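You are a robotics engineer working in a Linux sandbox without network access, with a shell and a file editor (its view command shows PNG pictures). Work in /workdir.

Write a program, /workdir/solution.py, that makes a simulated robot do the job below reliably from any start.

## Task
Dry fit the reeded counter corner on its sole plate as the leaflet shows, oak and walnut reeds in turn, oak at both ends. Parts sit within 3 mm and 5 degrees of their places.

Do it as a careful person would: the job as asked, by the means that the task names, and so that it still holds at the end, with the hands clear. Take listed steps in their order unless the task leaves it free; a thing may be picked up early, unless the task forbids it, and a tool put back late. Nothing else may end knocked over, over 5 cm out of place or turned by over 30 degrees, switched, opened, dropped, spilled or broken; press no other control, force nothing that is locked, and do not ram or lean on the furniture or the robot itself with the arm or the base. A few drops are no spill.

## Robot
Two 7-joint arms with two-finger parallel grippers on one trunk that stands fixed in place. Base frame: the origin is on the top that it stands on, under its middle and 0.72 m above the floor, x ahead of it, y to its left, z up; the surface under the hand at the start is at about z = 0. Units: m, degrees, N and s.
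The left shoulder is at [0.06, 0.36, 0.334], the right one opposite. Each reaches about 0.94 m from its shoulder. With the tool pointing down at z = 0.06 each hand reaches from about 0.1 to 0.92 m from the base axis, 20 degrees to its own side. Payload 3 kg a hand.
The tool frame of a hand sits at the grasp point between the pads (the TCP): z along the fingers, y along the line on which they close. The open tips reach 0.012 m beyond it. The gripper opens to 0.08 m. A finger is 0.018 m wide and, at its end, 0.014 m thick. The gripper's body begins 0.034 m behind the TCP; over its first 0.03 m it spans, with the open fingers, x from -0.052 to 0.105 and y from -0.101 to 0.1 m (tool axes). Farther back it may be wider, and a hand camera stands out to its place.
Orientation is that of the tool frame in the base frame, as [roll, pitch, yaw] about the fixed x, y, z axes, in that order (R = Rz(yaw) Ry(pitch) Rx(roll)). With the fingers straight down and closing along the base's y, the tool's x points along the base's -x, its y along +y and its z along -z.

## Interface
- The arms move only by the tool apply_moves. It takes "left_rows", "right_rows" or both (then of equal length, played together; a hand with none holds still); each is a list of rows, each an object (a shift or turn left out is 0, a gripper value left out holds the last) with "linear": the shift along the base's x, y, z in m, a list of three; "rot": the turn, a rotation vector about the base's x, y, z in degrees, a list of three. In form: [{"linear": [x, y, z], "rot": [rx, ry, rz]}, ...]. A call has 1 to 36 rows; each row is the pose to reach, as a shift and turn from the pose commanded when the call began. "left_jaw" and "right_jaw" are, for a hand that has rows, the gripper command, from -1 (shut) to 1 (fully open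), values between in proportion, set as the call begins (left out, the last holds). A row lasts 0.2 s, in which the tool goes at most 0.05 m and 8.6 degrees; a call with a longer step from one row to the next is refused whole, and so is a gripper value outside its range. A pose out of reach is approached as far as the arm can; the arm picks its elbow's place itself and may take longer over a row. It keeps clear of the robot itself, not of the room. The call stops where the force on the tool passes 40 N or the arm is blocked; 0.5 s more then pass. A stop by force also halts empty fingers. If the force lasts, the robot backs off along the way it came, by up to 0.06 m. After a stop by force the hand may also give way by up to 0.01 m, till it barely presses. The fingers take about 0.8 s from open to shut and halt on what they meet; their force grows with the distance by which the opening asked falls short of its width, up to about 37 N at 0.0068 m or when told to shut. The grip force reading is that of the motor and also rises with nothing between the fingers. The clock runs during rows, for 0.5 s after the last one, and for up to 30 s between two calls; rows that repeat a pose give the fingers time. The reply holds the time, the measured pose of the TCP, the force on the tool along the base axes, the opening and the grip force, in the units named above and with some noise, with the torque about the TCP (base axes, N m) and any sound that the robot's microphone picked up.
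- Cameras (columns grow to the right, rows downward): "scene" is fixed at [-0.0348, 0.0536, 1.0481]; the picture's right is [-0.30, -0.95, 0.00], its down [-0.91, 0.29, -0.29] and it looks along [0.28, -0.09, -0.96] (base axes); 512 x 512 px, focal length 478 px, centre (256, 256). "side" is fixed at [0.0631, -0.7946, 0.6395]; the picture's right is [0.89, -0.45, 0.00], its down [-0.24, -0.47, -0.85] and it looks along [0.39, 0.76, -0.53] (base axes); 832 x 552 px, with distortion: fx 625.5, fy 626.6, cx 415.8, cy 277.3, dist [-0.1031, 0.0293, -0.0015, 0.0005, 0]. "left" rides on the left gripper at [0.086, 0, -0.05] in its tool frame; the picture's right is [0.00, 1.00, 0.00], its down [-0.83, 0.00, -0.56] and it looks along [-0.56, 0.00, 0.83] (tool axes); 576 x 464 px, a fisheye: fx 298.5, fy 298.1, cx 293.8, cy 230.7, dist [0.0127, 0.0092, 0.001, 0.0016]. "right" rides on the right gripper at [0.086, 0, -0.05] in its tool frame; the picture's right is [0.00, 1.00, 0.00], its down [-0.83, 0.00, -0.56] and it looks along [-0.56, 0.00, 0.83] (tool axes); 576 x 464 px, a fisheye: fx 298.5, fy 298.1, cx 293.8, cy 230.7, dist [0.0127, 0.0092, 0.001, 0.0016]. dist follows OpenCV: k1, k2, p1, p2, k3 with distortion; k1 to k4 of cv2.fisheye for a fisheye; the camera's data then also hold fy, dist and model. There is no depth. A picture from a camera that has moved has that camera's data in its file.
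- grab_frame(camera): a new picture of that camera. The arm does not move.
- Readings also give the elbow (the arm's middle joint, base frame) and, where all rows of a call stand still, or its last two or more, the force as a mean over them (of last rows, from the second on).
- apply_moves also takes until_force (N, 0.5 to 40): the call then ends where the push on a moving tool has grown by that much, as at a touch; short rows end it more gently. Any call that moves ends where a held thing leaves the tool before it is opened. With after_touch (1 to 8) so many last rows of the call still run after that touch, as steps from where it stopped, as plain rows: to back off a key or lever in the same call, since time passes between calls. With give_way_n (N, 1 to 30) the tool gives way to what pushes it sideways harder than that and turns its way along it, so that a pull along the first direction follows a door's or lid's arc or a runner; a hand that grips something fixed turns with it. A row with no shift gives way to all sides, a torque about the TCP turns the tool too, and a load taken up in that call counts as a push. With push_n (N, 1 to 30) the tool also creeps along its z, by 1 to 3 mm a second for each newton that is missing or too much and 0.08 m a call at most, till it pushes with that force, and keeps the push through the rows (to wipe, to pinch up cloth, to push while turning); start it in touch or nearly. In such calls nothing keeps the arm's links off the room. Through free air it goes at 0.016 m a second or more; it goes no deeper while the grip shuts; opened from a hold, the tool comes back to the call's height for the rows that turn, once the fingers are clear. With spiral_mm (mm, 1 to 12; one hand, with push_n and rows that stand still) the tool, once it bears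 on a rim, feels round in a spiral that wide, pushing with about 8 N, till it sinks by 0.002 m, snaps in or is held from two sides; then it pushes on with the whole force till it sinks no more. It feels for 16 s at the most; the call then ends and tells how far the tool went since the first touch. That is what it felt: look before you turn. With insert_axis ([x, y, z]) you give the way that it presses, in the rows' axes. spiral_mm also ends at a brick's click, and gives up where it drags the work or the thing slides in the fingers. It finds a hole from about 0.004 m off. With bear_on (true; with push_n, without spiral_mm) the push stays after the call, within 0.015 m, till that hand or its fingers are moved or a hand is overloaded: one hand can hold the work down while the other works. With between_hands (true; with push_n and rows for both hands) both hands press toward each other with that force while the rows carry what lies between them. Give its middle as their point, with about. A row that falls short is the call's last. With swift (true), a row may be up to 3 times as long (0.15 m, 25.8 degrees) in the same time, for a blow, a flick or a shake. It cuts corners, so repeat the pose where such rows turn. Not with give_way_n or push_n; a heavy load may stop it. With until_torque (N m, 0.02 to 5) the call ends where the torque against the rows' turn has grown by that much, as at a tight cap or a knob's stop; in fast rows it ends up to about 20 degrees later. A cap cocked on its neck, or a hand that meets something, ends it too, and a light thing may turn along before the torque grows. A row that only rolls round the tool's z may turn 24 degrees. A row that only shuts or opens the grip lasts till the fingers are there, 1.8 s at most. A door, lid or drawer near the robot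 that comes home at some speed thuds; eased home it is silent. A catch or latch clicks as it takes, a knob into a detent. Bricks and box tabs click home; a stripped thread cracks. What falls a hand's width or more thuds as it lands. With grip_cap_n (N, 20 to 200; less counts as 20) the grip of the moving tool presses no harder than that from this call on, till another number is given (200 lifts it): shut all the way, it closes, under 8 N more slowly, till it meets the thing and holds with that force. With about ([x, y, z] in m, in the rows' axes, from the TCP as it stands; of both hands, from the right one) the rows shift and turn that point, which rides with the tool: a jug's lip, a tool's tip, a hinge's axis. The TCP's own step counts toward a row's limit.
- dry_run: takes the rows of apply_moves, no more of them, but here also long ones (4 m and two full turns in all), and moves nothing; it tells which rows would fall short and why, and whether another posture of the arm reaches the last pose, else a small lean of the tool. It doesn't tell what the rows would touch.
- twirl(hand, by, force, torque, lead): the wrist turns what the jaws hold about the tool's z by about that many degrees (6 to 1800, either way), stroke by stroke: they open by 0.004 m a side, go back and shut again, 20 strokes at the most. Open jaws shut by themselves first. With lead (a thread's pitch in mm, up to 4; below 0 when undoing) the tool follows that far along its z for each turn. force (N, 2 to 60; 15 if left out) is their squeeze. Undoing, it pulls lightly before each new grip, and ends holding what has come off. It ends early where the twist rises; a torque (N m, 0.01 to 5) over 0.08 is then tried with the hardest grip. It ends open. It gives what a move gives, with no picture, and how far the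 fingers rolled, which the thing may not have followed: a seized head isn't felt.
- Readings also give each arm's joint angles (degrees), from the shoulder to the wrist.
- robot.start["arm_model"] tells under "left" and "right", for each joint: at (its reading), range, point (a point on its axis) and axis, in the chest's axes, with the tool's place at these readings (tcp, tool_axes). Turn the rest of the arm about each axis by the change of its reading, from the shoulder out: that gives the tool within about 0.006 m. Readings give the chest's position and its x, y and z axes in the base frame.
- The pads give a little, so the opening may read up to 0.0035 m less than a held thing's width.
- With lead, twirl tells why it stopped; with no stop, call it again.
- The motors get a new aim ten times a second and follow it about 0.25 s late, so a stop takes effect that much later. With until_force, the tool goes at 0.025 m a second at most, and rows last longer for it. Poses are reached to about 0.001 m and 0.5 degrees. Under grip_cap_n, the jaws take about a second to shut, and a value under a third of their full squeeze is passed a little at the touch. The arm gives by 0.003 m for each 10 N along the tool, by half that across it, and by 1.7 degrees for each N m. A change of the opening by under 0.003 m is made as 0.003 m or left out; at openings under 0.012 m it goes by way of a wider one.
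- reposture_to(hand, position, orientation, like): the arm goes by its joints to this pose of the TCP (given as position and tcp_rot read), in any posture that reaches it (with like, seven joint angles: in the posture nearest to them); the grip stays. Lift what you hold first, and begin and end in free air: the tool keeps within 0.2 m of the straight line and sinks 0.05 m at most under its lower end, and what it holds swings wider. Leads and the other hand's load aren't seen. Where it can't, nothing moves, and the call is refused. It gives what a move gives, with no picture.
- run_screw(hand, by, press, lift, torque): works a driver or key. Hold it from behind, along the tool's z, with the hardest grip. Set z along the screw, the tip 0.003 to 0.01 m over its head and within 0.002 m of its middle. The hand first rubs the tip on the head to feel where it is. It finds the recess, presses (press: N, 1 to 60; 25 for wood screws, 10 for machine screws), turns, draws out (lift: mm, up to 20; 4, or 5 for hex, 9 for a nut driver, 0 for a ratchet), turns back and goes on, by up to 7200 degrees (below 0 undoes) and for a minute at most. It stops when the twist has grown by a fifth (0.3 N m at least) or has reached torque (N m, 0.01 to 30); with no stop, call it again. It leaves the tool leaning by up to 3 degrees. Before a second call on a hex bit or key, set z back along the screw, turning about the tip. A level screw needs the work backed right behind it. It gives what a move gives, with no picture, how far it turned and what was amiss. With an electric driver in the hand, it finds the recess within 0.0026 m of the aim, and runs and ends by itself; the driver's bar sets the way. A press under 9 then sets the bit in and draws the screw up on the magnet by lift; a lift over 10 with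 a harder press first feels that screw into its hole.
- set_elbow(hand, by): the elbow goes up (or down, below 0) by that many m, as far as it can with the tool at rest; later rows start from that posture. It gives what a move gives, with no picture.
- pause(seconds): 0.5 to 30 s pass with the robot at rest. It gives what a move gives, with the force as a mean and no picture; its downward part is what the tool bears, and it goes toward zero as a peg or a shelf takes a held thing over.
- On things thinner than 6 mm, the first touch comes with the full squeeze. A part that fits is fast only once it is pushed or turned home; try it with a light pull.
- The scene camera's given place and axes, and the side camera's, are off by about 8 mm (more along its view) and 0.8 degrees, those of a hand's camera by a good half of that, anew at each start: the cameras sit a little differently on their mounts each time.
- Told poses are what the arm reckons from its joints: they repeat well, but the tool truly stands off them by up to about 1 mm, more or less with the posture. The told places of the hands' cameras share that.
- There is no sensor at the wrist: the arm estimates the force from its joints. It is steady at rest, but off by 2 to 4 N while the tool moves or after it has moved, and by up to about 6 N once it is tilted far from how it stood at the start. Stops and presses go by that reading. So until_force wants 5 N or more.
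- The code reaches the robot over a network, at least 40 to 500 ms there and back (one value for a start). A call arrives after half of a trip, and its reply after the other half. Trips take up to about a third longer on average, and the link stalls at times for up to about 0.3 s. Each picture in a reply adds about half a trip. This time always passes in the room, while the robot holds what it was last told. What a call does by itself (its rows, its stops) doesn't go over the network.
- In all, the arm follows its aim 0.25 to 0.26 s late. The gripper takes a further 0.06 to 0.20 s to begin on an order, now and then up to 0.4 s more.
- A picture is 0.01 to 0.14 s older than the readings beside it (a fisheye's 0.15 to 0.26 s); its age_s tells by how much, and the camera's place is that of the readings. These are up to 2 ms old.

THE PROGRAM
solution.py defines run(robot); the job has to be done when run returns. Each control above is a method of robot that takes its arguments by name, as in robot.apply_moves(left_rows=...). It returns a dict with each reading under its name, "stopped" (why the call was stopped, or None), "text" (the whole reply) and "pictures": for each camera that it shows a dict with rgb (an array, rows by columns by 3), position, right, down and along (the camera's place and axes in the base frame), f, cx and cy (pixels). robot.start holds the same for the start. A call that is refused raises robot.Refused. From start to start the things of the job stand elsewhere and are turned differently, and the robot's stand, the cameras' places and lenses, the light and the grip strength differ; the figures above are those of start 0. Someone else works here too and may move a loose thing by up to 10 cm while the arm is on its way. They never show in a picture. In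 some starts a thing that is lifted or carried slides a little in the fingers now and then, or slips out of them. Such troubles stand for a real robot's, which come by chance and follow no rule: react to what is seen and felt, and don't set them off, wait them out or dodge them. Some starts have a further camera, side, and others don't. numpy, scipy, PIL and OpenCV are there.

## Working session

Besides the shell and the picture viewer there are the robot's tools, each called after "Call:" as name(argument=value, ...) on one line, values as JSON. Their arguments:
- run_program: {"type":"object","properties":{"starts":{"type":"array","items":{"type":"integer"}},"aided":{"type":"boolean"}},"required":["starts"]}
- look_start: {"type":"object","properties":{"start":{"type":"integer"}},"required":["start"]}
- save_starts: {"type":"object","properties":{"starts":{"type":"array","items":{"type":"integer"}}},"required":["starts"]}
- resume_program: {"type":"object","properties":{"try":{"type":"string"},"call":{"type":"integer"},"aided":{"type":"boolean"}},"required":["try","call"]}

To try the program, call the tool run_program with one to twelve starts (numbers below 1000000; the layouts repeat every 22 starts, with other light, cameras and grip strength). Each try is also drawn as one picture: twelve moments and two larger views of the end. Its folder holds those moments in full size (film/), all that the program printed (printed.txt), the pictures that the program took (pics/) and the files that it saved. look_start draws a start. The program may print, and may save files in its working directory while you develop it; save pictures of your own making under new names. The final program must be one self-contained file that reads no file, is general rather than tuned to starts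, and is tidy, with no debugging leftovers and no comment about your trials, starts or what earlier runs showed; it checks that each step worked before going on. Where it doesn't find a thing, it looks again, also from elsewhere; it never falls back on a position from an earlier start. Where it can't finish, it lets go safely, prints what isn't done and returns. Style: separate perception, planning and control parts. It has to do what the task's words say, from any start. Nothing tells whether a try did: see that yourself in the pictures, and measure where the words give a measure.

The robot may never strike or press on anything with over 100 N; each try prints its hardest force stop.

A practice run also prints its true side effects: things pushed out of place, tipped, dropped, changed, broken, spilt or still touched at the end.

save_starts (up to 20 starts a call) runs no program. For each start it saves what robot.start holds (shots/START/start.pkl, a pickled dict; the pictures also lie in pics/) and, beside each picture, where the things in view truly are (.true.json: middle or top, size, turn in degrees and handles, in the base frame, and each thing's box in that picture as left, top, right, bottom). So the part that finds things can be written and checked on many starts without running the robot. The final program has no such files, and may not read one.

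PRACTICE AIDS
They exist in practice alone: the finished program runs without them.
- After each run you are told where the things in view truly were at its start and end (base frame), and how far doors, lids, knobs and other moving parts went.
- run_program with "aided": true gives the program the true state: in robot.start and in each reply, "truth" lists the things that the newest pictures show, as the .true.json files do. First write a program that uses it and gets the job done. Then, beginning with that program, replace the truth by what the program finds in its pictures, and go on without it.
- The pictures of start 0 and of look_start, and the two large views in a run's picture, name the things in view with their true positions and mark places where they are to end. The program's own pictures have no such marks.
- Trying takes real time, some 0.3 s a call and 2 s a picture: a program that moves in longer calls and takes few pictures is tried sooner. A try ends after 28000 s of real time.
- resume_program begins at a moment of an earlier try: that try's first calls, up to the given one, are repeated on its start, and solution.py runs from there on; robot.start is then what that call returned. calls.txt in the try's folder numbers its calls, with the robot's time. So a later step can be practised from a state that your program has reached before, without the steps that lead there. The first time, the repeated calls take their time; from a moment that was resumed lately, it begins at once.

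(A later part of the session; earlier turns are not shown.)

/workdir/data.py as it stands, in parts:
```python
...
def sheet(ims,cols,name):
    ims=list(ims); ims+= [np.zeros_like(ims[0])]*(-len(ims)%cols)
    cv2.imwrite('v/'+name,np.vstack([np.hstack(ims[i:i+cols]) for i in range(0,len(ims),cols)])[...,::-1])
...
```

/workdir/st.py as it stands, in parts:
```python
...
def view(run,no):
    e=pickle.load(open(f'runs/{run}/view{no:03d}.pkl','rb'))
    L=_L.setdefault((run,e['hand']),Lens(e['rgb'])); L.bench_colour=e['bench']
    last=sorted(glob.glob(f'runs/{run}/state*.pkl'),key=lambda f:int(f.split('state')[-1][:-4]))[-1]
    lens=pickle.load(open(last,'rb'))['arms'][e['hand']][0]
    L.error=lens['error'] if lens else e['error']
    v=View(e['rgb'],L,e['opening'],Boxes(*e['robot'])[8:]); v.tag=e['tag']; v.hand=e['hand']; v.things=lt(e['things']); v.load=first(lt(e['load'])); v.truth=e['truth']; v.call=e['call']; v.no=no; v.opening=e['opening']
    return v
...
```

Call:
run_program(starts=[0,1,3,12,19,11,20,5], aided=true)

```text
start 0: the program ran to its end; ended at 988 s after 492 calls; force stops 0; side effects: none; picture: runs/013_start0/film.png
truly, at the start (base frame, m): curved top rib middle [0.205, 0.225, 0.009], turned -107.0 degrees; curved oak cap middle [0.19, -0.176, 0.011], turned 9.0 degrees; oak reed middle [0.427, 0.347, 0.059], turned -90.0 degrees; walnut reed middle [0.428, 0.293, 0.059], turned -90.0 degrees; oak reed middle [0.428, 0.239, 0.059], turned -90.0 degrees; walnut reed middle [0.483, 0.32, 0.059], turned -90.0 degrees; oak reed middle [0.484, 0.266, 0.059], turned -90.0 degrees; walnut reed middle [0.428, 0.185, 0.059], turned -90.0 degrees; oak reed middle [0.484, 0.212, 0.059], turned -90.0 degrees; walnut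 reed middle [0.485, 0.158, 0.059], turned -90.0 degrees; oak reed middle [0.429, 0.131, 0.059], turned -90.0 degrees; plywood stud middle [0.51, -0.134, 0.051], turned -85.0 degrees; plywood stud middle [0.52, -0.395, 0.051], turned -24.0 degrees; plywood stud middle [0.426, -0.026, 0.051], turned 167.0 degrees; plywood stud middle [0.309, -0.127, 0.032], turned -147.0 degrees; beech dowel middle [0.19, -0.055, 0.014], turned 136.0 degrees
truly, at the end (base frame, m): curved top rib middle [0.289, 0.049, 0.103], turned -90.0 degrees; curved oak cap middle [0.289, 0.05, 0.123], turned -90.0 degrees; oak reed middle [0.295, -0.062, 0.059], turned -26.0 degrees; walnut reed middle [0.258, 0.02, 0.059], turned -105.0 degrees; oak reed middle [0.266, 0.109, 0.059], turned -79.0 degrees; walnut reed middle [0.278, -0.037, 0.059], turned 34.0 degrees; oak reed middle [0.266, -0.01, 0.059], turned -125.0 degrees; walnut reed middle [0.278, 0.137, 0.059], turned 146.0 degrees; oak reed middle [0.256, 0.05, 0.059], turned -166.0 degrees; walnut reed middle [0.258, 0.08, 0.059], turned -103.0 degrees; oak reed middle [0.295, 0.162, 0.059], turned 137.0 degrees; plywood stud middle [0.284, 0.081, 0.059], turned 78.0 degrees; plywood stud middle [0.284, 0.018, 0.059], turned -78.0 degrees; plywood stud middle [0.31, 0.139, 0.059], turned 54.0 degrees; plywood stud middle [0.31, -0.04, 0.059], turned 126.0 degrees; beech dowel middle [0.294, 0.111, 0.114], turned -68.0 degrees
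The corner is dry fitted.

start 1: the program ran to its end; ended at 1169 s after 619 calls; force stops 0; side effects: none; picture: runs/013_start1/film.png
truly, at the start (base frame, m): curved top rib middle [0.137, 0.607, 0.009], turned 55.0 degrees; curved oak cap middle [0.192, -0.039, 0.011], turned -85.0 degrees; oak reed middle [0.392, 0.559, 0.059], turned -95.0 degrees; walnut reed middle [0.387, 0.505, 0.059], turned -95.0 degrees; oak reed middle [0.382, 0.451, 0.059], turned -95.0 degrees; walnut reed middle [0.445, 0.526, 0.059], turned -95.0 degrees; oak reed middle [0.44, 0.473, 0.059], turned -95.0 degrees; walnut reed middle [0.377, 0.397, 0.059], turned -95.0 degrees; oak reed middle [0.435, 0.419, 0.059], turned -95.0 degrees; walnut reed middle [0.43, 0.365, 0.059], turned -95.0 degrees; oak reed middle [0.372, 0.343, 0.059], turned -95.0 degrees; plywood stud middle [0.295, 0.038, 0.051], turned -134.0 degrees; plywood stud middle [0.488, 0.195, 0.051], turned -89.0 degrees; plywood stud middle [0.4, -0.253, 0.051], turned 105.0 degrees; plywood stud middle [0.538, -0.063, 0.02], turned 89.0 degrees; beech dowel middle [0.476, -0.221, 0.014], turned -1.0 degrees
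truly, at the end (base frame, m): curved top rib middle [0.239, 0.199, 0.103], turned -90.0 degrees; curved oak cap middle [0.239, 0.199, 0.123], turned -90.0 degrees; oak reed middle [0.206, 0.2, 0.059], turned -7.0 degrees; walnut reed middle [0.228, 0.113, 0.059], turned -160.0 degrees; oak reed middle [0.245, 0.088, 0.059], turned 124.0 degrees; walnut reed middle [0.208, 0.17, 0.059], turned -37.0 degrees; oak reed middle [0.216, 0.259, 0.059], turned 10.0 degrees; walnut reed middle [0.228, 0.287, 0.059], turned 33.0 degrees; oak reed middle [0.216, 0.141, 0.059], turned 149.0 degrees; walnut reed middle [0.208, 0.23, 0.059], turned 12.0 degrees; oak reed middle [0.245, 0.312, 0.059], turned 8.0 degrees; plywood stud middle [0.26, 0.11, 0.059], turned -54.0 degrees; plywood stud middle [0.26, 0.289, 0.059], turned 54.0 degrees; plywood stud middle [0.234, 0.168, 0.059], turned 102.0 degrees; plywood stud middle [0.235, 0.231, 0.059], turned 78.0 degrees; beech dowel middle [0.245, 0.137, 0.114], turned 102.0 degrees
Setback: the cap does not go in.
The corner is dry fitted.

start 3: the program ran to its end; ended at 1100 s after 477 calls; force stops 0; side effects: ck stud2 on the floor; picture: runs/013_start3/film.png
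truly, at the start (base frame, m): curved top rib middle [0.317, 0.395, 0.009], turned -96.0 degrees; curved oak cap middle [0.219, -0.165, 0.011], turned -142.0 degrees; oak reed middle [0.446, 0.421, 0.059], turned -87.0 degrees; walnut reed middle [0.449, 0.367, 0.059], turned -87.0 degrees; oak reed middle [0.452, 0.313, 0.059], turned -87.0 degrees; walnut reed middle [0.503, 0.397, 0.059], turned -87.0 degrees; oak reed middle [0.506, 0.343, 0.059], turned -87.0 degrees; walnut reed middle [0.455, 0.259, 0.059], turned -87.0 degrees; oak reed middle [0.509, 0.289, 0.059], turned -87.0 degrees; walnut reed middle [0.512, 0.235, 0.059], turned -87.0 degrees; oak reed middle [0.458, 0.205, 0.059], turned -87.0 degrees; plywood stud middle [0.532, -0.38, 0.051], turned -115.0 degrees; plywood stud middle [0.527, -0.153, 0.051], turned 144.0 degrees; plywood stud middle [0.519, -0.331, 0.051], turned -173.0 degrees; plywood stud middle [0.406, -0.049, 0.051], turned -180.0 degrees; beech dowel middle [0.412, -0.403, 0.014], turned 98.0 degrees
truly, at the end (base frame, m): curved top rib middle [0.317, 0.395, 0.009], turned -96.0 degrees; curved oak cap middle [0.255, -0.213, 0.011], turned 120.0 degrees; oak reed middle [0.446, 0.421, 0.059], turned -87.0 degrees; walnut reed middle [0.449, 0.367, 0.059], turned -87.0 degrees; oak reed middle [0.452, 0.313, 0.059], turned -87.0 degrees; walnut reed middle [0.503, 0.397, 0.059], turned -87.0 degrees; oak reed middle [0.506, 0.343, 0.059], turned -87.0 degrees; walnut reed middle [0.455, 0.259, 0.059], turned -87.0 degrees; oak reed middle [0.509, 0.289, 0.059], turned -87.0 degrees; walnut reed middle [0.512, 0.235, 0.059], turned -87.0 degrees; oak reed middle [0.458, 0.205, 0.059], turned -87.0 degrees; plywood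 stud middle [0.285, 0.082, 0.059], turned 78.0 degrees; plywood stud middle [0.61, -0.766, -0.711], turned 18.0 degrees; plywood stud middle [0.31, -0.039, 0.059], turned -53.0 degrees; plywood stud middle [0.31, 0.139, 0.059], turned 54.0 degrees; beech dowel middle [0.412, -0.403, 0.014], turned 98.0 degrees
Setback: the stud does not seem to sit right.
Not fitted: stud, top rib, oak reed, oak reed, oak reed, oak reed, oak reed, walnut reed, walnut reed, walnut reed, walnut reed, dowel, dowel, dowel, cap.

start 12: the program ran to its end; ended at 3045 s after 1253 calls; force stops 0; side effects: none; picture: runs/013_start12/film.png
truly, at the start (base frame, m): curved top rib middle [0.23, 0.339, 0.009], turned -80.0 degrees; curved oak cap middle [0.119, -0.041, 0.011], turned -88.0 degrees; oak reed middle [0.394, 0.376, 0.059], turned -88.0 degrees; walnut reed middle [0.396, 0.322, 0.059], turned -88.0 degrees; oak reed middle [0.398, 0.268, 0.059], turned -88.0 degrees; walnut reed middle [0.451, 0.351, 0.059], turned -88.0 degrees; oak reed middle [0.453, 0.297, 0.059], turned -88.0 degrees; walnut reed middle [0.4, 0.214, 0.059], turned -88.0 degrees; oak reed middle [0.455, 0.243, 0.059], turned -88.0 degrees; walnut reed middle [0.457, 0.189, 0.059], turned -88.0 degrees; oak reed middle [0.401, 0.16, 0.059], turned -88.0 degrees; plywood stud middle [0.352, -0.021, 0.009], turned 134.0 degrees; plywood stud middle [0.489, -0.417, 0.051], turned 61.0 degrees; plywood stud middle [0.259, -0.292, 0.051], turned -142.0 degrees; plywood stud middle [0.36, -0.535, 0.02], turned 4.0 degrees; beech dowel middle [0.182, -0.38, 0.014], turned -122.0 degrees
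truly, at the end (base frame, m): curved top rib middle [0.239, 0.0, 0.103], turned -90.0 degrees; curved oak cap middle [0.365, -0.295, 0.037], turned 88.0 degrees; oak reed middle [0.245, -0.111, 0.059], turned -34.0 degrees; walnut reed middle [0.208, -0.03, 0.059], turned -6.0 degrees; oak reed middle [0.216, 0.059, 0.059], turned -84.0 degrees; walnut reed middle [0.228, -0.086, 0.059], turned -135.0 degrees; oak reed middle [0.216, -0.059, 0.059], turned 170.0 degrees; walnut reed middle [0.228, 0.087, 0.059], turned 145.0 degrees; oak reed middle [0.206, 0.0, 0.059], turned -124.0 degrees; walnut reed middle [0.209, 0.03, 0.059], turned -34.0 degrees; oak reed middle [0.245, 0.112, 0.059], turned 124.0 degrees; plywood stud middle [0.26, 0.089, 0.059], turned -126.0 degrees; plywood stud middle [0.234, -0.032, 0.059], turned 102.0 degrees; plywood stud middle [0.234, 0.031, 0.059], turned -102.0 degrees; plywood stud middle [0.26, -0.09, 0.059], turned -54.0 degrees; beech dowel middle [0.182, -0.38, 0.014], turned -122.0 degrees
Not fitted: dowel, cap.

start 19: the program ran to its end; ended at 1309 s after 704 calls; force stops 0; side effects: none; picture: runs/013_start19/film.png
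truly, at the start (base frame, m): curved top rib middle [0.156, 0.16, 0.009], turned 160.0 degrees; curved oak cap middle [0.209, -0.541, 0.011], turned -169.0 degrees; oak reed middle [0.386, 0.245, 0.059], turned -89.0 degrees; walnut reed middle [0.387, 0.191, 0.059], turned -89.0 degrees; oak reed middle [0.388, 0.137, 0.059], turned -89.0 degrees; walnut reed middle [0.443, 0.219, 0.059], turned -89.0 degrees; oak reed middle [0.444, 0.165, 0.059], turned -89.0 degrees; walnut reed middle [0.389, 0.083, 0.059], turned -89.0 degrees; oak reed middle [0.445, 0.111, 0.059], turned -89.0 degrees; walnut reed middle [0.446, 0.057, 0.059], turned -89.0 degrees; oak reed middle [0.39, 0.029, 0.059], turned -89.0 degrees; plywood stud middle [0.431, -0.034, 0.009], turned -100.0 degrees; plywood stud middle [0.35, -0.315, 0.02], turned 33.0 degrees; plywood stud middle [0.245, -0.288, 0.051], turned 164.0 degrees; plywood stud middle [0.552, -0.629, 0.009], turned 4.0 degrees; beech dowel middle [0.482, -0.086, 0.014], turned 73.0 degrees
truly, at the end (base frame, m): curved top rib middle [0.289, -0.149, 0.103], turned -90.0 degrees; curved oak cap middle [0.289, -0.149, 0.123], turned -90.0 degrees; oak reed middle [0.295, -0.262, 0.059], turned -148.0 degrees; walnut reed middle [0.258, -0.18, 0.059], turned -169.0 degrees; oak reed middle [0.266, -0.091, 0.059], turned 176.0 degrees; walnut reed middle [0.278, -0.236, 0.059], turned 147.0 degrees; oak reed middle [0.265, -0.209, 0.059], turned 168.0 degrees; walnut reed middle [0.258, -0.12, 0.059], turned -70.0 degrees; oak reed middle [0.256, -0.15, 0.059], turned 180.0 degrees; walnut reed middle [0.278, -0.063, 0.059], turned 166.0 degrees; oak reed middle [0.295, -0.038, 0.059], turned -73.0 degrees; plywood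 stud middle [0.31, -0.06, 0.059], turned -126.0 degrees; plywood stud middle [0.284, -0.118, 0.059], turned -102.0 degrees; plywood stud middle [0.31, -0.239, 0.059], turned -54.0 degrees; plywood stud middle [0.284, -0.181, 0.059], turned -78.0 degrees; beech dowel middle [0.294, -0.211, 0.114], turned -69.0 degrees
Setback: the jaws missed the stud.
Setback: the jaws missed the stud.
Setback: the right hand did not get where it was sent.
Setback: the walnut reed slipped out of the left hand.
The corner is dry fitted.

start 11: the program ran to its end; ended at 930 s after 506 calls; force stops 0; side effects: none; picture: runs/013_start11/film.png
truly, at the start (base frame, m): curved top rib middle [0.252, 0.168, 0.009], turned -124.0 degrees; curved oak cap middle [0.289, -0.294, 0.011], turned -94.0 degrees; oak reed middle [0.442, 0.453, 0.059], turned -87.0 degrees; walnut reed middle [0.445, 0.399, 0.059], turned -87.0 degrees; oak reed middle [0.448, 0.345, 0.059], turned -87.0 degrees; walnut reed middle [0.499, 0.429, 0.059], turned -87.0 degrees; oak reed middle [0.502, 0.375, 0.059], turned -87.0 degrees; walnut reed middle [0.45, 0.292, 0.059], turned -87.0 degrees; oak reed middle [0.505, 0.321, 0.059], turned -87.0 degrees; walnut reed middle [0.508, 0.267, 0.059], turned -87.0 degrees; oak reed middle [0.453, 0.238, 0.059], turned -87.0 degrees; plywood stud middle [0.421, 0.123, 0.051], turned 54.0 degrees; plywood stud middle [0.414, -0.432, 0.02], turned 62.0 degrees; plywood stud middle [0.516, -0.015, 0.051], turned 45.0 degrees; plywood stud middle [0.425, -0.005, 0.051], turned 0.0 degrees; beech dowel middle [0.198, -0.309, 0.014], turned -83.0 degrees
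truly, at the end (base frame, m): curved top rib middle [0.289, 0.05, 0.103], turned -90.0 degrees; curved oak cap middle [0.289, 0.051, 0.123], turned -90.0 degrees; oak reed middle [0.265, 0.109, 0.059], turned 122.0 degrees; walnut reed middle [0.258, 0.02, 0.059], turned -169.0 degrees; oak reed middle [0.255, 0.05, 0.059], turned 104.0 degrees; walnut reed middle [0.279, -0.037, 0.059], turned -146.0 degrees; oak reed middle [0.295, -0.062, 0.059], turned 129.0 degrees; walnut reed middle [0.278, 0.137, 0.059], turned -132.0 degrees; oak reed middle [0.266, -0.009, 0.059], turned 101.0 degrees; walnut reed middle [0.258, 0.08, 0.059], turned -98.0 degrees; oak reed middle [0.295, 0.162, 0.059], turned 125.0 degrees; plywood stud middle [0.31, 0.14, 0.059], turned -126.0 degrees; plywood stud middle [0.31, -0.039, 0.059], turned 126.0 degrees; plywood stud middle [0.284, 0.019, 0.059], turned 102.0 degrees; plywood stud middle [0.284, 0.082, 0.059], turned -102.0 degrees; beech dowel middle [0.294, 0.112, 0.114], turned -106.0 degrees
The corner is dry fitted.

start 20: the program ran to its end; ended at 1510 s after 688 calls; force stops 0; side effects: none; picture: runs/013_start20/film.png
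truly, at the start (base frame, m): curved top rib middle [0.286, 0.158, 0.009], turned 117.0 degrees; curved oak cap middle [0.127, -0.555, 0.011], turned -177.0 degrees; oak reed middle [0.458, 0.101, 0.059], turned -96.0 degrees; walnut reed middle [0.453, 0.048, 0.059], turned -96.0 degrees; oak reed middle [0.448, -0.006, 0.059], turned -96.0 degrees; walnut reed middle [0.511, 0.069, 0.059], turned -96.0 degrees; oak reed middle [0.506, 0.015, 0.059], turned -96.0 degrees; walnut reed middle [0.443, -0.06, 0.059], turned -96.0 degrees; oak reed middle [0.501, -0.038, 0.059], turned -96.0 degrees; walnut reed middle [0.496, -0.092, 0.059], turned -96.0 degrees; oak reed middle [0.437, -0.114, 0.059], turned -96.0 degrees; plywood stud middle [0.476, -0.616, 0.051], turned -41.0 degrees; plywood stud middle [0.52, -0.546, 0.051], turned -74.0 degrees; plywood stud middle [0.523, -0.3, 0.051], turned 43.0 degrees; plywood stud middle [0.401, -0.247, 0.051], turned 67.0 degrees; beech dowel middle [0.204, -0.222, 0.014], turned 91.0 degrees
truly, at the end (base frame, m): curved top rib middle [0.289, -0.15, 0.103], turned -90.0 degrees; curved oak cap middle [0.289, -0.149, 0.123], turned -90.0 degrees; oak reed middle [0.296, -0.262, 0.059], turned 147.0 degrees; walnut reed middle [0.278, -0.237, 0.059], turned -165.0 degrees; oak reed middle [0.266, -0.091, 0.059], turned -168.0 degrees; walnut reed middle [0.258, -0.18, 0.059], turned -176.0 degrees; oak reed middle [0.266, -0.209, 0.059], turned -104.0 degrees; walnut reed middle [0.278, -0.063, 0.059], turned -101.0 degrees; oak reed middle [0.256, -0.15, 0.059], turned 124.0 degrees; walnut reed middle [0.258, -0.12, 0.059], turned -102.0 degrees; oak reed middle [0.295, -0.038, 0.059], turned 116.0 degrees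; plywood stud middle [0.31, -0.239, 0.059], turned 126.0 degrees; plywood stud middle [0.284, -0.181, 0.059], turned -78.0 degrees; plywood stud middle [0.284, -0.118, 0.059], turned 78.0 degrees; plywood stud middle [0.31, -0.06, 0.059], turned -126.0 degrees; beech dowel middle [0.294, -0.088, 0.114], turned -22.0 degrees
Setback: the dowel slipped out of the left hand.
The corner is dry fitted.

start 5: the program ran to its end; ended at 1003 s after 566 calls; force stops 0; side effects: none; picture: runs/013_start5/film.png
truly, at the start (base frame, m): curved top rib middle [0.144, 0.133, 0.009], turned -5.0 degrees; curved oak cap middle [0.239, -0.374, 0.011], turned 100.0 degrees; oak reed middle [0.423, 0.286, 0.059], turned -93.0 degrees; walnut reed middle [0.421, 0.232, 0.059], turned -93.0 degrees; oak reed middle [0.418, 0.178, 0.059], turned -93.0 degrees; walnut reed middle [0.478, 0.256, 0.059], turned -93.0 degrees; oak reed middle [0.475, 0.202, 0.059], turned -93.0 degrees; walnut reed middle [0.415, 0.124, 0.059], turned -93.0 degrees; oak reed middle [0.473, 0.148, 0.059], turned -93.0 degrees; walnut reed middle [0.47, 0.094, 0.059], turned -93.0 degrees; oak reed middle [0.413, 0.07, 0.059], turned -93.0 degrees; plywood stud middle [0.521, -0.228, 0.051], turned -75.0 degrees; plywood stud middle [0.285, -0.232, 0.02], turned 81.0 degrees; plywood stud middle [0.528, -0.486, 0.051], turned 156.0 degrees; plywood stud middle [0.334, -0.193, 0.051], turned -145.0 degrees; beech dowel middle [0.516, 0.004, 0.014], turned 81.0 degrees
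truly, at the end (base frame, m): curved top rib middle [0.289, -0.05, 0.103], turned -90.0 degrees; curved oak cap middle [0.289, -0.05, 0.123], turned -90.0 degrees; oak reed middle [0.295, -0.162, 0.059], turned -169.0 degrees; walnut reed middle [0.258, -0.08, 0.059], turned -147.0 degrees; oak reed middle [0.266, 0.009, 0.059], turned 101.0 degrees; walnut reed middle [0.278, -0.136, 0.059], turned -147.0 degrees; oak reed middle [0.266, -0.109, 0.059], turned 140.0 degrees; walnut reed middle [0.278, 0.037, 0.059], turned 174.0 degrees; oak reed middle [0.256, -0.05, 0.059], turned 56.0 degrees; walnut reed middle [0.258, -0.02, 0.059], turned 165.0 degrees; oak reed middle [0.295, 0.062, 0.059], turned -170.0 degrees; plywood stud middle [0.284, -0.018, 0.059], turned 78.0 degrees; plywood stud middle [0.31, 0.04, 0.059], turned 54.0 degrees; plywood stud middle [0.284, -0.081, 0.059], turned -78.0 degrees; plywood stud middle [0.31, -0.139, 0.059], turned 126.0 degrees; beech dowel middle [0.295, 0.012, 0.114], turned 86.0 degrees
Setback: the cap is not where it was.
Setback: the cap is not where it was.
Setback: the cap is not where it was.
The corner is dry fitted.
```

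```bash
cd /workdir; tail -8 mon.txt; for s in 0 1 3 5 11 12 19 20; do tail -1 runs/013_start$s/log.txt; done; head -90 runs/013_start3/log.txt | cut -c1-190
```

```text
14700  0.6 /process_api --firecracker-init --addr 0.0.0.0:2024 --max-ws-buffer-size 32768 
13:39:11
Mem:            3984         250        3825          13          65        3734
  RSS %CPU CMD
14980  0.6 /process_api --firecracker-init --addr 0.0.0.0:2024 --max-ws-buffer-size 32768 
[492 2233s] END open 0 rss 294
[619 2438s] END open 0 rss 267
[477 2344s] END open 15 rss 307
[566 2110s] END open 0 rss 263
[506 2030s] END open 0 rss 265
[1253 6797s] END open 2 rss 269
[704 2701s] END open 0 rss 271
[688 3024s] END open 0 rss 278
[69 216s]    is_there stud v17 [ 0.21  2.36 -0.   -0.   -0.   -2.81] sup 0.03 n 500
[69 217s]    is_there stud v17 [ 0.98 -0.48 -0.   -0.    0.    4.51] sup 0.03 n 501
[69 219s]    is_there stud v17 [-0.64 -1.81  0.   -0.   -0.    3.88] sup 0.10 n 545
[69 220s]    is_there stud v17 [-0.52  0.79  0.   -0.    0.    2.28] sup 0.11 n 556
[69 511s] RECOUNT 296s lacking {}
[69 514s] PLAN 3s left cap [ 216.68 -161.92   11.  ] -> [ 256.37 -212.04   11.  ] cost 0.0/0.0/0.1 lean 0 open 78
[72 549s]    _spot cap v18 [ 0.06 -0.27  0.    0.   -0.    0.1 ] sup 0.96 n 203
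[75 556s]    _spot cap v19 [ 0.13 -0.37 -0.   -0.   -0.    0.  ] sup 0.87 n 393
[77 560s]    move left F [-0.8  0.9  0.7] w 80.2 z 14.9 stop: None 
[83 589s]   load v20 [-0.07  0.51  0.64  0.19  0.42  0.02] sup 0.93 n 99
[84 597s]    move left F [ 0.   0.3 -1.1] w 58.1 z 15.2 stop: stopped in row 14 (left hand): the force on the tool changed by as much as was asked; the commanded pose now lies on the row's l
[88 606s]    _spot cap v21 [ 0.47  0.15 -0.   -0.   -0.   -0.12] sup 0.96 n 203
[88 606s] PLAN 0s right stud [405.63 -49.04  51.  ] -> slot0 cost 0.0/0.0/0.0 lean 0 open 38
[93 619s]    _spot stud v22 [ 0.   -0.29 -0.   -0.   -0.   -0.49] sup 0.86 n 93
[96 626s]    _spot stud v23 [ 0.31  0.16  0.   -0.    0.   -0.23] sup 0.90 n 221
[98 631s]    move right F [ 1.3 -0.4  2. ] w 37.6 z 79.6 stop: None 
[104 657s]   load v24 [ 0.15  0.67 -0.3   0.63  0.32  0.18] sup 0.81 n 147
[104 657s]   guide [ 0.55 -1.16 -0.47  0.11  0.04  0.07]
[106 664s]    move right F [-0.3  1.1  3.3] w 17.5 z 87.4 stop: None 
[110 671s]   seat v25 True
[110 671s] PLAN 0s right stud [ 526.35 -153.     51.  ] -> slot1 cost 0.0/0.0/0.0 lean 0 open 38
[113 678s]    _spot stud v26 [-0.16 -0.17 -0.    0.   -0.   -1.27] sup 0.82 n 93
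[116 683s]    _spot stud v27 [-0.24  0.01  0.    0.   -0.   -0.6 ] sup 0.77 n 222
[118 687s]    move right F [-0.7  1.1  2.4] w 37.6 z 80.1 stop: None 
[124 709s]   load v28 [-0.6   0.84  0.2   0.53  0.44  0.49] sup 0.82 n 154
[124 709s]   guide [-0.3  -0.69  0.1  -0.01  0.02 -0.08]
[126 717s]    move right F [ 0.  -0.8  4.5] w 17.5 z 88.1 stop: None 
[130 727s]   seat v29 False
[130 727s] MISHAP the stud does not seem to sit right [ 0.31 -0.04  0.06]
[143 764s]    is_there stud v33 [ -0.06  -2.41   0.    -0.     0.   -10.84] sup 0.15 n 289
[143 764s]    is_there stud v33 [ 0.51 -1.74  0.    0.    0.   -2.62] sup 0.16 n 282
[143 765s]    is_there stud v33 [ 0.23  0.7  -0.    0.    0.    3.05] sup 0.10 n 287
[143 790s] RECOUNT 29s lacking {'stud': 1}
[182 918s]    is_there stud v45 [ 2.85 -4.59  0.    0.    0.   -2.88] sup 0.24 n 297
[182 919s]    is_there stud v45 [ 0.33 -3.81  0.    0.    0.    3.6 ] sup 0.19 n 265
[182 919s]    is_there stud v45 [ 0.1  -2.82  0.   -0.    0.   -4.66] sup 0.20 n 277
[182 976s] RECOUNT 64s lacking {'stud': 1}
[182 977s] PLAN 0s right stud [ 518.62 -330.92   51.  ] -> slot1 cost 1.5/0.0/0.0 lean 0 open 60
[185 1007s]    _spot stud v46 [-0.56  0.12 -0.    0.   -0.   -1.37] sup 0.76 n 102
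[188 1014s]    _spot stud v47 [-0.39  0.01 -0.    0.   -0.    0.11] sup 0.76 n 228
[190 1018s]    move right F [ 0.3 -1.4  1.6] w 60.4 z 79.4 stop: None 
[196 1039s]   load v48 [ 0.25  0.72 -0.68  0.28  0.19  0.04] sup 0.80 n 149
[196 1039s]   guide [-0.01 -1.18 -0.    0.02  0.12  0.08]
[198 1047s]    move right F [ 1.4 -2.7  4.4] w 39.5 z 87.4 stop: None 
[202 1055s]   seat v49 True
[202 1055s] PLAN 0s right stud [ 531.16 -380.25   51.  ] -> slot2 cost 0.0/0.0/0.0 lean 0 open 38
[205 1062s]    _spot stud v50 [-0.04  0.37 -0.   -0.   -0.   -0.79] sup 0.85 n 93
[208 1068s]    _spot stud v51 [ 0.02  0.34  0.   -0.   -0.   -0.22] sup 0.90 n 222
[210 1073s]    move right F [0.2 0.2 2.2] w 37.6 z 79.4 stop: None 
[216 1095s]   load v52 [ 0.31  0.76 -0.42  0.41 -0.3  -0.  ] sup 0.82 n 146
[216 1095s]   guide [ 0.43 -0.9  -0.25  0.05  0.04 -0.01]
[218 1103s]    move right F [ 1.4 -0.9  6.3] w 17.5 z 87.6 stop: None 
[222 1110s]   seat v53 True
[222 1110s] PLAN 0s None
[266 1231s]    is_there stud v65 [ 0.35 -2.76 -0.    0.    0.   -2.85] sup 0.21 n 224
[266 1306s] RECOUNT 79s lacking {'stud': 1}
[266 1306s] PLAN 0s None
[309 1452s]    is_there stud v77 [ 1.06  2.17  0.    0.    0.   -2.91] sup 0.17 n 196
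[309 1534s] RECOUNT 87s lacking {'stud': 1}
[309 1534s] PLAN 0s None
[350 1672s]    is_there stud v89 [-1.01 -2.    0.   -0.   -0.   -7.52] sup 0.28 n 227
[350 1751s] RECOUNT 87s lacking {'stud': 1}
[350 1751s] PLAN 0s None
[393 1887s]    is_there stud v101 [-0.35 -2.08 -0.    0.    0.   -3.51] sup 0.21 n 228
[393 1941s] RECOUNT 60s lacking {'stud': 1}
[393 1941s] PLAN 0s None
[435 2070s]    is_there stud v113 [ 0.39  2.05  0.    0.    0.   -3.78] sup 0.17 n 195
[435 2142s] RECOUNT 79s lacking {'stud': 1}
[435 2142s] PLAN 0s None
[476 2264s]    is_there stud v125 [-0.9  -2.54  0.   -0.    0.   -8.62] sup 0.26 n 228
[476 2317s] RECOUNT 58s lacking {'stud': 1}
[477 2344s] END open 15 rss 307
```

View /workdir/runs/013_start3/film.png

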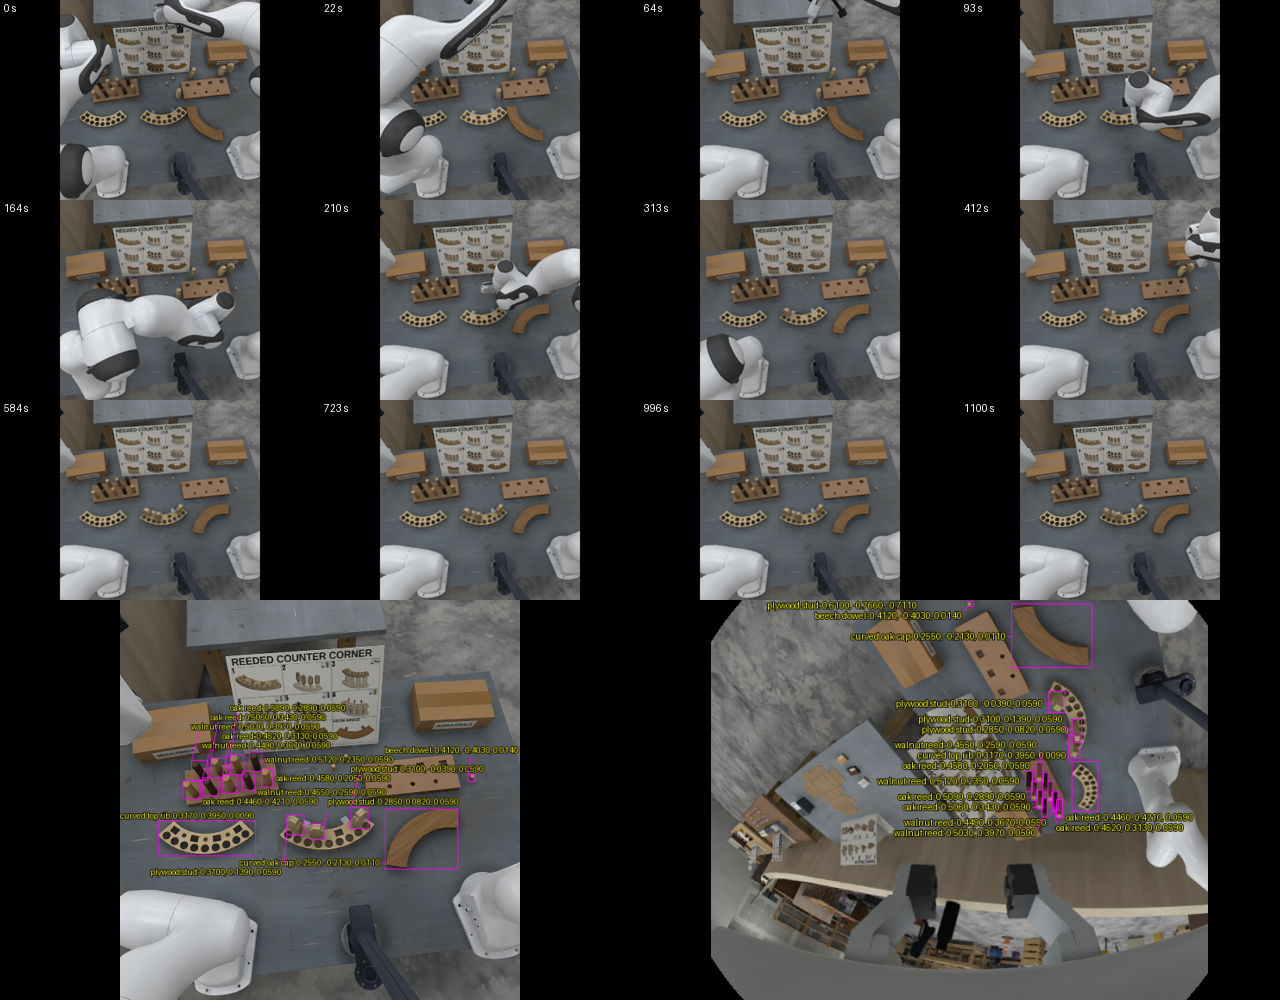

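```bash
cd /workdir && sed -n 118,136p runs/013_start3/calls.txt | cut -c1-250; python3 -c "
from st import *
vs=[view('013_start3',k) for k in (28,29,30,25)]
sheet([np.clip(v.image*1.3,0,255).astype(np.uint8) for v in vs],2,'a.png')
for v in vs: print(v.no,v.call,v.opening,[(t['name'],t['centre']) for t in v.truth if 'stud' in t['name']])
"
```

```text
118 243.8 s apply_moves
119 246.0 s apply_moves
120 248.2 s apply_moves
121 250.1 s reposture_to
122 251.9 s apply_moves
123 253.1 s pause
124 253.2 s grab_frame
125 254.9 s apply_moves
126 257.1 s apply_moves
127 259.2 s apply_moves
128 261.1 s apply_moves
129 262.2 s pause
130 262.3 s grab_frame
131 265.3 s reposture_to
132 267.6 s reposture_to
133 268.7 s pause
134 268.9 s grab_frame
135 272.7 s reposture_to
136 273.9 s pause
28 124 0.0175 [('plywood stud', [0.532, -0.38, 0.051]), ('plywood stud', [0.31, -0.039, 0.095]), ('plywood stud', [0.519, -0.331, 0.051]), ('plywood stud', [0.31, 0.139, 0.059])]
29 130 0.0304 [('plywood stud', [0.532, -0.38, 0.051]), ('plywood stud', [0.307, -0.042, 0.132]), ('plywood stud', [0.519, -0.331, 0.051]), ('plywood stud', [0.31, 0.139, 0.059])]
30 134 0.0703 [('plywood stud', [0.532, -0.38, 0.051]), ('plywood stud', [0.61, -0.766, -0.711]), ('plywood stud', [0.519, -0.331, 0.051]), ('plywood stud', [0.31, 0.139, 0.059])]
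25 110 0.0296 [('plywood stud', [0.532, -0.38, 0.051]), ('plywood stud', [0.527, -0.153, 0.051]), ('plywood stud', [0.519, -0.331, 0.051]), ('plywood stud', [0.31, 0.139, 0.059])]
```

View /workdir/v/a.png

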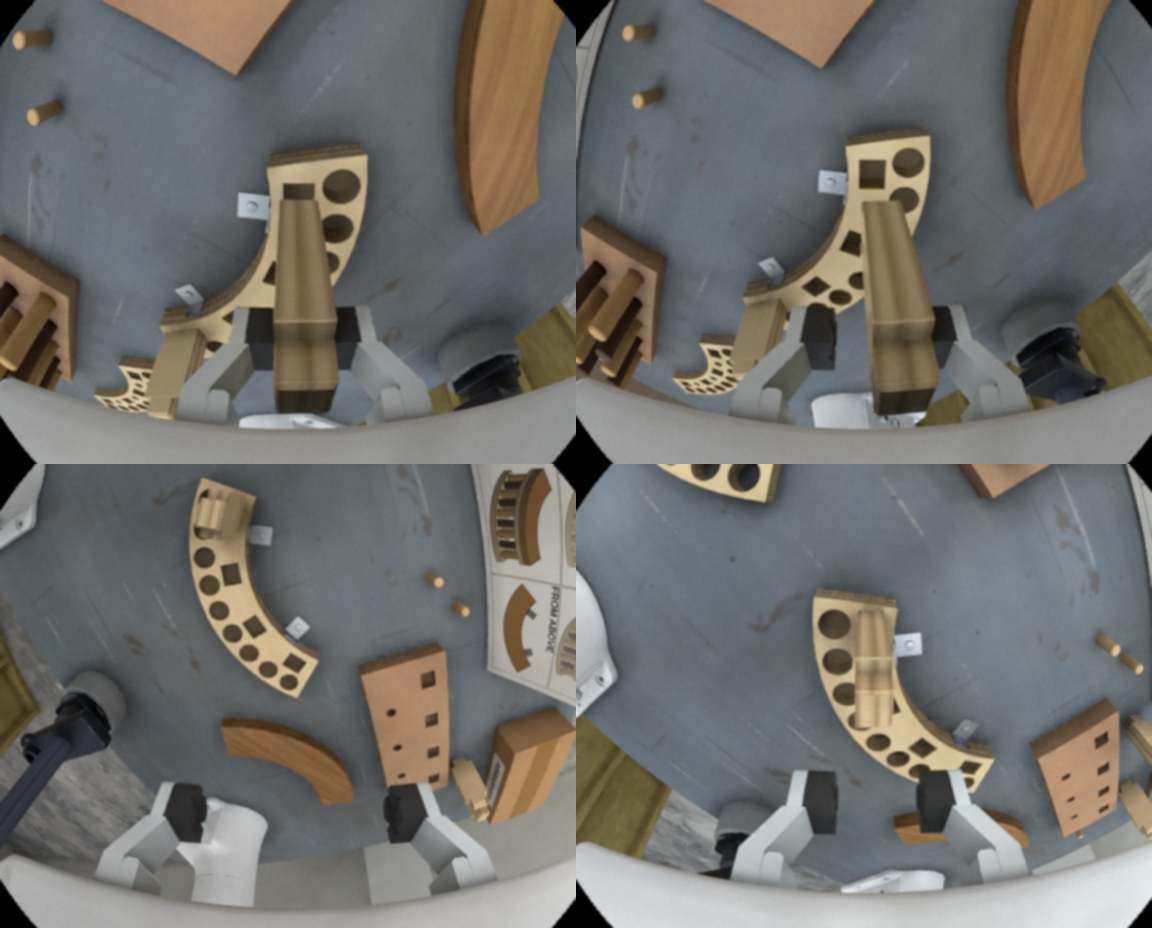

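```bash
cd /workdir && for s in 1 5 19 20; do echo == $s; grep -n -B7 -A3 MISHAP runs/013_start$s/log.txt | grep -v is_there | cut -d' ' -f1,3- | cut -c1-150; done
```

```text
== 1
193-[584    move right F [-1.3  0.7 -1. ] w 58.3 z 141.4 stop: stopped in row 7 (right hand): the force on the tool changed by as much as was asked; t
194-[589   load v114 [-0.02  0.01 -0.05 -0.17  0.11 -0.  ] sup 0.82 n 102
195-[589   guide [0.27 1.24 0.21 0.04 0.03 0.09]
196-[591    move right F [-0.3 -0.7 -1.3] w 58.3 z 136.3 stop: stopped in row 9 (right hand): the force on the tool changed by as much as was asked; t
197-[596   load v115 [-0.68 -0.05 -0.17  0.82  4.5   0.18] sup 0.80 n 127
198-[596   guide [0.08 0.54 0.15 0.09 0.05 0.15]
199-[598    move right F [-1.1 -0.7 -0.5] w 58.3 z 142.9 stop: stopped in row 8 (right hand): the force on the tool changed by as much as was asked; t
200:[599 MISHAP the cap does not go in [0.23 0.2  0.12]
201-[604   load v116 [ 1.09  0.15  0.03  0.22  0.38 -0.52] sup 0.65 n 131
202-[604   guide [0.13 0.11 0.19 0.05 0.05 0.2 ]
203-[606    move right F [ 0.3  0.9 -1.8] w 58.3 z 137.8 stop: stopped in row 8 (right hand): the force on the tool changed by as much as was asked; t
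== 5
5-[67 RECOUNT 272s lacking {}
6-[67 PLAN 66s left cap [ 241.93 -373.42   11.  ] -> drag cost 0.0/0.0/0.0 lean 14 open 0
7-[71    _spot cap v18 [-1.12 -0.07  0.   -0.    0.    0.05] sup 0.99 n 218
8-[74    _spot cap v19 [ 0.03 -0.   -0.    0.    0.    0.03] sup 0.52 n 427
9:[74 MISHAP the cap is not where it was [ 0.24 -0.37  0.01]
10-[88 RECOUNT 5s lacking {}
11-[88 PLAN 24s left cap [ 200.47 -339.22   11.  ] -> drag cost 0.0/0.0/0.0 lean 14 open 0
12-[91    _spot cap v24 [ 0.18  0.1  -0.   -0.    0.   -0.02] sup 0.97 n 218
13-[94    _spot cap v25 [ 0.18 -0.28  0.    0.    0.    0.23] sup 0.88 n 427
14-[96    move left F [-1.2  0.3  1.5] w 0.0 z 36.2 stop: stopped in row 7 (left hand): the force on the tool changed by as much as was asked; the com
15-[97    move left F [ 0.7 -2.5  3.2] w 0.0 z 36.1 stop: stopped in row 9 (left hand): the force on the tool changed by as much as was asked; the com
16-[100    _spot cap v26 [-1.34  4.36 -0.   -0.   -0.   -3.98] sup 0.02 n 185
17:[100 MISHAP the cap is not where it was [ 0.28 -0.39  0.01]
18-[114 RECOUNT 9s lacking {}
19-[114 PLAN 31s left cap [ 223.32 -350.86   11.  ] -> drag cost 0.0/0.0/0.0 lean 14 open 0
20-[119    _spot cap v31 [-1.56  0.11  0.    0.    0.    0.15] sup 0.98 n 218
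--
24-[128    _spot cap v33 [-5.95  5.8   0.   -0.   -0.   -2.74] sup 0.97 n 218
25-[128 PLAN 31s left cap [ 255.82 -375.45   11.  ] -> drag cost 0.0/0.0/0.0 lean 14 open 0
26-[131    _spot cap v34 [-0.05 -0.18  0.    0.    0.   -0.09] sup 0.98 n 218
27-[134    _spot cap v35 [ 0.2  -0.27 -0.    0.    0.    0.15] sup 0.90 n 427
28-[136    move left F [-0.6 -0.2  3. ] w 0.0 z 36.3 stop: stopped in row 5 (left hand): the force on the tool changed by as much as was asked; the co
29-[137    move left F [-3.2 -1.3  5.4] w 0.0 z 36.1 stop: None 
30-[140    _spot cap v36 [-13.66   0.75   0.    -0.    -0.    -1.62] sup 0.28 n 217
31:[140 MISHAP the cap is not where it was [ 0.29 -0.38  0.01]
32-[154 RECOUNT 7s lacking {}
33-[154 PLAN 4s left stud [ 333.15 -192.85   51.  ] -> [440.   -89.72  51.  ] cost 0.0/0.0/0.0 lean 0 open 38
34-[158    _spot stud v41 [-0.32  0.1   0.    0.    0.    0.59] sup 0.95 n 95
== 19
18-[105   load v25 [-0.04  0.1  -0.1   0.08  0.72  0.01] sup 0.99 n 26
19-[106    move left F [1.7 0.3 1.7] w 11.0 z 22.6 stop: stopped in row 14 (left hand): the force on the tool changed by as much as was asked; the com
20-[110    _spot dowel v26 [ 2.05 -0.95 -0.    0.    0.    0.  ] sup 1.00 n 29
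21-[110 PLAN 1s left stud [431.24 -34.23   9.  ] -> slot0 cost 4.3/0.0/0.6 lean 29 open 41
22-[113    _spot stud v27 [-1.23  0.18 -0.   -0.    0.   -0.08] sup 0.99 n 138
23-[116    _spot stud v28 [-0.18 -0.17  0.   -0.   -0.    0.02] sup 0.98 n 278
24-[118    move left F [ 1.2 -1.9  0.1] w 41.9 z 17.0 stop: None 
25:[120 MISHAP the jaws missed the stud [ 0.43 -0.03  0.01]
30-[135 RECOUNT 15s lacking {}
31-[135 PLAN 1s right stud [430.75 -33.94   9.  ] -> slot0 cost 4.3/0.0/0.6 lean 29 open 41
32-[138    _spot stud v33 [ 0.29 -0.11 -0.    0.    0.    0.14] sup 1.00 n 137
33-[141    _spot stud v34 [-0.13 -0.02  0.   -0.   -0.   -0.09] sup 0.98 n 277
34-[143    move right F [ 1.2  1.4 -1.2] w 41.9 z 16.7 stop: None 
35:[145 MISHAP the jaws missed the stud [ 0.43 -0.03  0.01]
--
89-[297    move right F [-0.4  0.3 -0.2] w 40.3 z 32.1 stop: stopped in row 7 (right hand): the force on the tool changed by as much as was asked; the
90-[298    move right F [1.4 2.  7. ] w 40.5 z 32.0 stop: None 
91-[301    _spot stud v65 [ 0.26  0.32 -0.    0.    0.    0.17] sup 0.95 n 148
92-[301 PLAN 3s right stud [ 442.86 -617.53    9.  ] -> slot3 cost 4.0/0.0/0.8 lean 45 open 41
93-[305    _spot stud v66 [ 0.39 -0.23  0.    0.   -0.    0.16] sup 1.00 n 131
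94-[308    _spot stud v67 [-0.14  0.19  0.    0.    0.   -0.08] sup 1.00 n 271
95-[310    move right F [-0.8  1.3  1.1] w 40.3 z 22.5 stop: stopped in row 7 (right hand): the force on the tool changed by as much as was asked; the
96:[310 MISHAP the right hand did not get where it was sent [ 0.45 -0.66  0.02]
97-[324 RECOUNT 5s lacking {}
98-[324 PLAN 4s right stud [ 443.11 -617.57    9.  ] -> [200.     9.72  51.  ] cost 1.0/0.0/0.0 lean 45 open 60
99-[328    _spot stud v72 [-0.54  1.13 -0.   -0.   -0.   -0.3 ] sup 1.00 n 132
--
159-[495    move left F [ 0.4 -0.7  3.5] w 21.0 z 124.6 stop: None 
160-[501   seat v103 True
161-[501 PLAN 1s left walnut reed [ 400.85 -109.92   52.5 ] -> slot10 cost 0.0/0.0/0.5 lean 0 open 41
162-[504    _spot walnut reed v104 [-0.8   0.93 -0.    0.    0.    0.  ] sup 1.00 n 62
163-[507    _spot walnut reed v105 [-0.41 -0.02 -0.    0.    0.    0.  ] sup 0.96 n 176
164-[509    move left F [ 0.5 -0.3  1.4] w 41.8 z 93.0 stop: None 
165-[511    move left F [ 0.6 -0.6  0. ] w 0.0 z 177.0 stop: stopped in row 5 (left hand): the held thing left the tool; the commanded pose is now the
166:[511 MISHAP the walnut reed slipped out of the left hand [ 0.4  -0.11  0.14]
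== 20
11-[82    move left F [-0.4  1.3  1.7] w 10.9 z 22.8 stop: stopped in row 14 (left hand): the force on the tool changed by as much as was asked; the c
12-[86    _spot dowel v21 [-0.35 -0.8  -0.    0.    0.    0.  ] sup 1.00 n 30
13-[86 PLAN 12s left dowel [ 196.59 -302.1    14.  ] -> [220. 111.  14.] cost 1.9/0.0/0.3 lean 14 open 32
14-[90    _spot dowel v22 [ 0.52  1.05 -0.    0.    0.    0.  ] sup 1.00 n 33
15-[93    _spot dowel v23 [-0.38  0.13  0.    0.    0.    0.  ] sup 0.94 n 105
16-[95    move left F [-1.1  1.5  2.6] w 32.0 z 22.6 stop: None 
17-[97    move left F [-0.7  1.3 -0.2] w 0.0 z 171.6 stop: stopped in row 8 (left hand): the held thing left the tool; the commanded pose is now the m
18:[97 MISHAP the dowel slipped out of the left hand [ 0.2  -0.3   0.16]
19-[111 RECOUNT 4s lacking {'leaflet': 1}
20-[111 PLAN 26s left dowel [ 197.08 -299.9    14.  ] -> [220. 111.  14.] cost 1.9/0.0/0.4 lean 15 open 32
21-[114    _spot dowel v28 [-0.2   0.57  0.    0.    0.    0.  ] sup 1.00 n 33
```

```bash
cd /workdir && cat > solution.py <<'E'
import numpy as np, cv2
def run(robot):
    def show(tag, r):
        g = robot.grab_frame(camera='right')
        cv2.imwrite(tag + '.png', g['pictures']['right']['rgb'][..., ::-1])
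        print(tag, r['right_grip_width'], r['right_finger_force'], r['right_ft_force'], r['stopped'], [(t['centre'], t.get('tilt')) for t in g['truth'] if 'stud' in t['name'] and abs(t['centre'][1] + .04) < .03])
    z = {'linear': [0, 0, 0]}
    show('e0', robot.pause(seconds=0.5))
    show('e1', robot.apply_moves(right_rows=[z] * 5, right_jaw=2 * 29.5 / 80 - 1))
    show('e2', robot.pause(seconds=2))
    show('e3', robot.apply_moves(right_rows=[z] * 5, right_jaw=2 * 40 / 80 - 1))
    show('e4', robot.apply_moves(right_rows=[{'linear': [0, 0, 0.006 * k]} for k in range(1, 12)]))
E
```

```text
(no output)
```

Call:
resume_program(try="013_start3", call=126, aided=true)

```text
start 3: the program ran to its end; ended at 269 s after 10 calls; force stops 0; side effects: none; picture: runs/014_start3/film.png
truly, at the start (base frame, m): curved top rib middle [0.317, 0.395, 0.009], turned -96.0 degrees; curved oak cap middle [0.219, -0.165, 0.011], turned -142.0 degrees; oak reed middle [0.446, 0.421, 0.059], turned -87.0 degrees; walnut reed middle [0.449, 0.367, 0.059], turned -87.0 degrees; oak reed middle [0.452, 0.313, 0.059], turned -87.0 degrees; walnut reed middle [0.503, 0.397, 0.059], turned -87.0 degrees; oak reed middle [0.506, 0.343, 0.059], turned -87.0 degrees; walnut reed middle [0.455, 0.259, 0.059], turned -87.0 degrees; oak reed middle [0.509, 0.289, 0.059], turned -87.0 degrees; walnut reed middle [0.512, 0.235, 0.059], turned -87.0 degrees; oak reed middle [0.458, 0.205, 0.059], turned -87.0 degrees; plywood stud middle [0.532, -0.38, 0.051], turned -115.0 degrees; plywood stud middle [0.527, -0.153, 0.051], turned 144.0 degrees; plywood stud middle [0.519, -0.331, 0.051], turned -173.0 degrees; plywood stud middle [0.406, -0.049, 0.051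], turned -180.0 degrees; beech dowel middle [0.412, -0.403, 0.014], turned 98.0 degrees
truly, at the end (base frame, m): curved top rib middle [0.317, 0.395, 0.009], turned -96.0 degrees; curved oak cap middle [0.255, -0.213, 0.011], turned 120.0 degrees; oak reed middle [0.446, 0.421, 0.059], turned -87.0 degrees; walnut reed middle [0.449, 0.367, 0.059], turned -87.0 degrees; oak reed middle [0.452, 0.313, 0.059], turned -87.0 degrees; walnut reed middle [0.503, 0.397, 0.059], turned -87.0 degrees; oak reed middle [0.506, 0.343, 0.059], turned -87.0 degrees; walnut reed middle [0.455, 0.259, 0.059], turned -87.0 degrees; oak reed middle [0.509, 0.289, 0.059], turned -87.0 degrees; walnut reed middle [0.512, 0.235, 0.059], turned -87.0 degrees; oak reed middle [0.458, 0.205, 0.059], turned -87.0 degrees; plywood stud middle [0.532, -0.38, 0.051], turned -115.0 degrees; plywood stud middle [0.31, -0.04, 0.059], turned 126.0 degrees; plywood stud middle [0.519, -0.331, 0.051], turned -173.0 degrees; plywood stud middle [0.31, 0.139, 0.059], turned 54.0 degrees; beech dowel middle [0.412, -0.403, 0.014], turned 98.0 degrees
e0 0.0175 30.5 [0.1, -0.6, 4.4] None [([0.31, -0.039, 0.059], 0)]
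e1 0.0293 0.1 [1.7, 0.2, 3.9] None [([0.308, -0.041, 0.06], 4)]
e2 0.0293 0.2 [1.9, 0.0, 4.0] None [([0.308, -0.041, 0.06], 4)]
e3 0.0403 0.1 [1.5, -0.3, 2.1] None [([0.31, -0.04, 0.059], 0)]
e4 0.0403 0.0 [0.2, 0.3, 0.1] None [([0.31, -0.04, 0.059], 0)]
```

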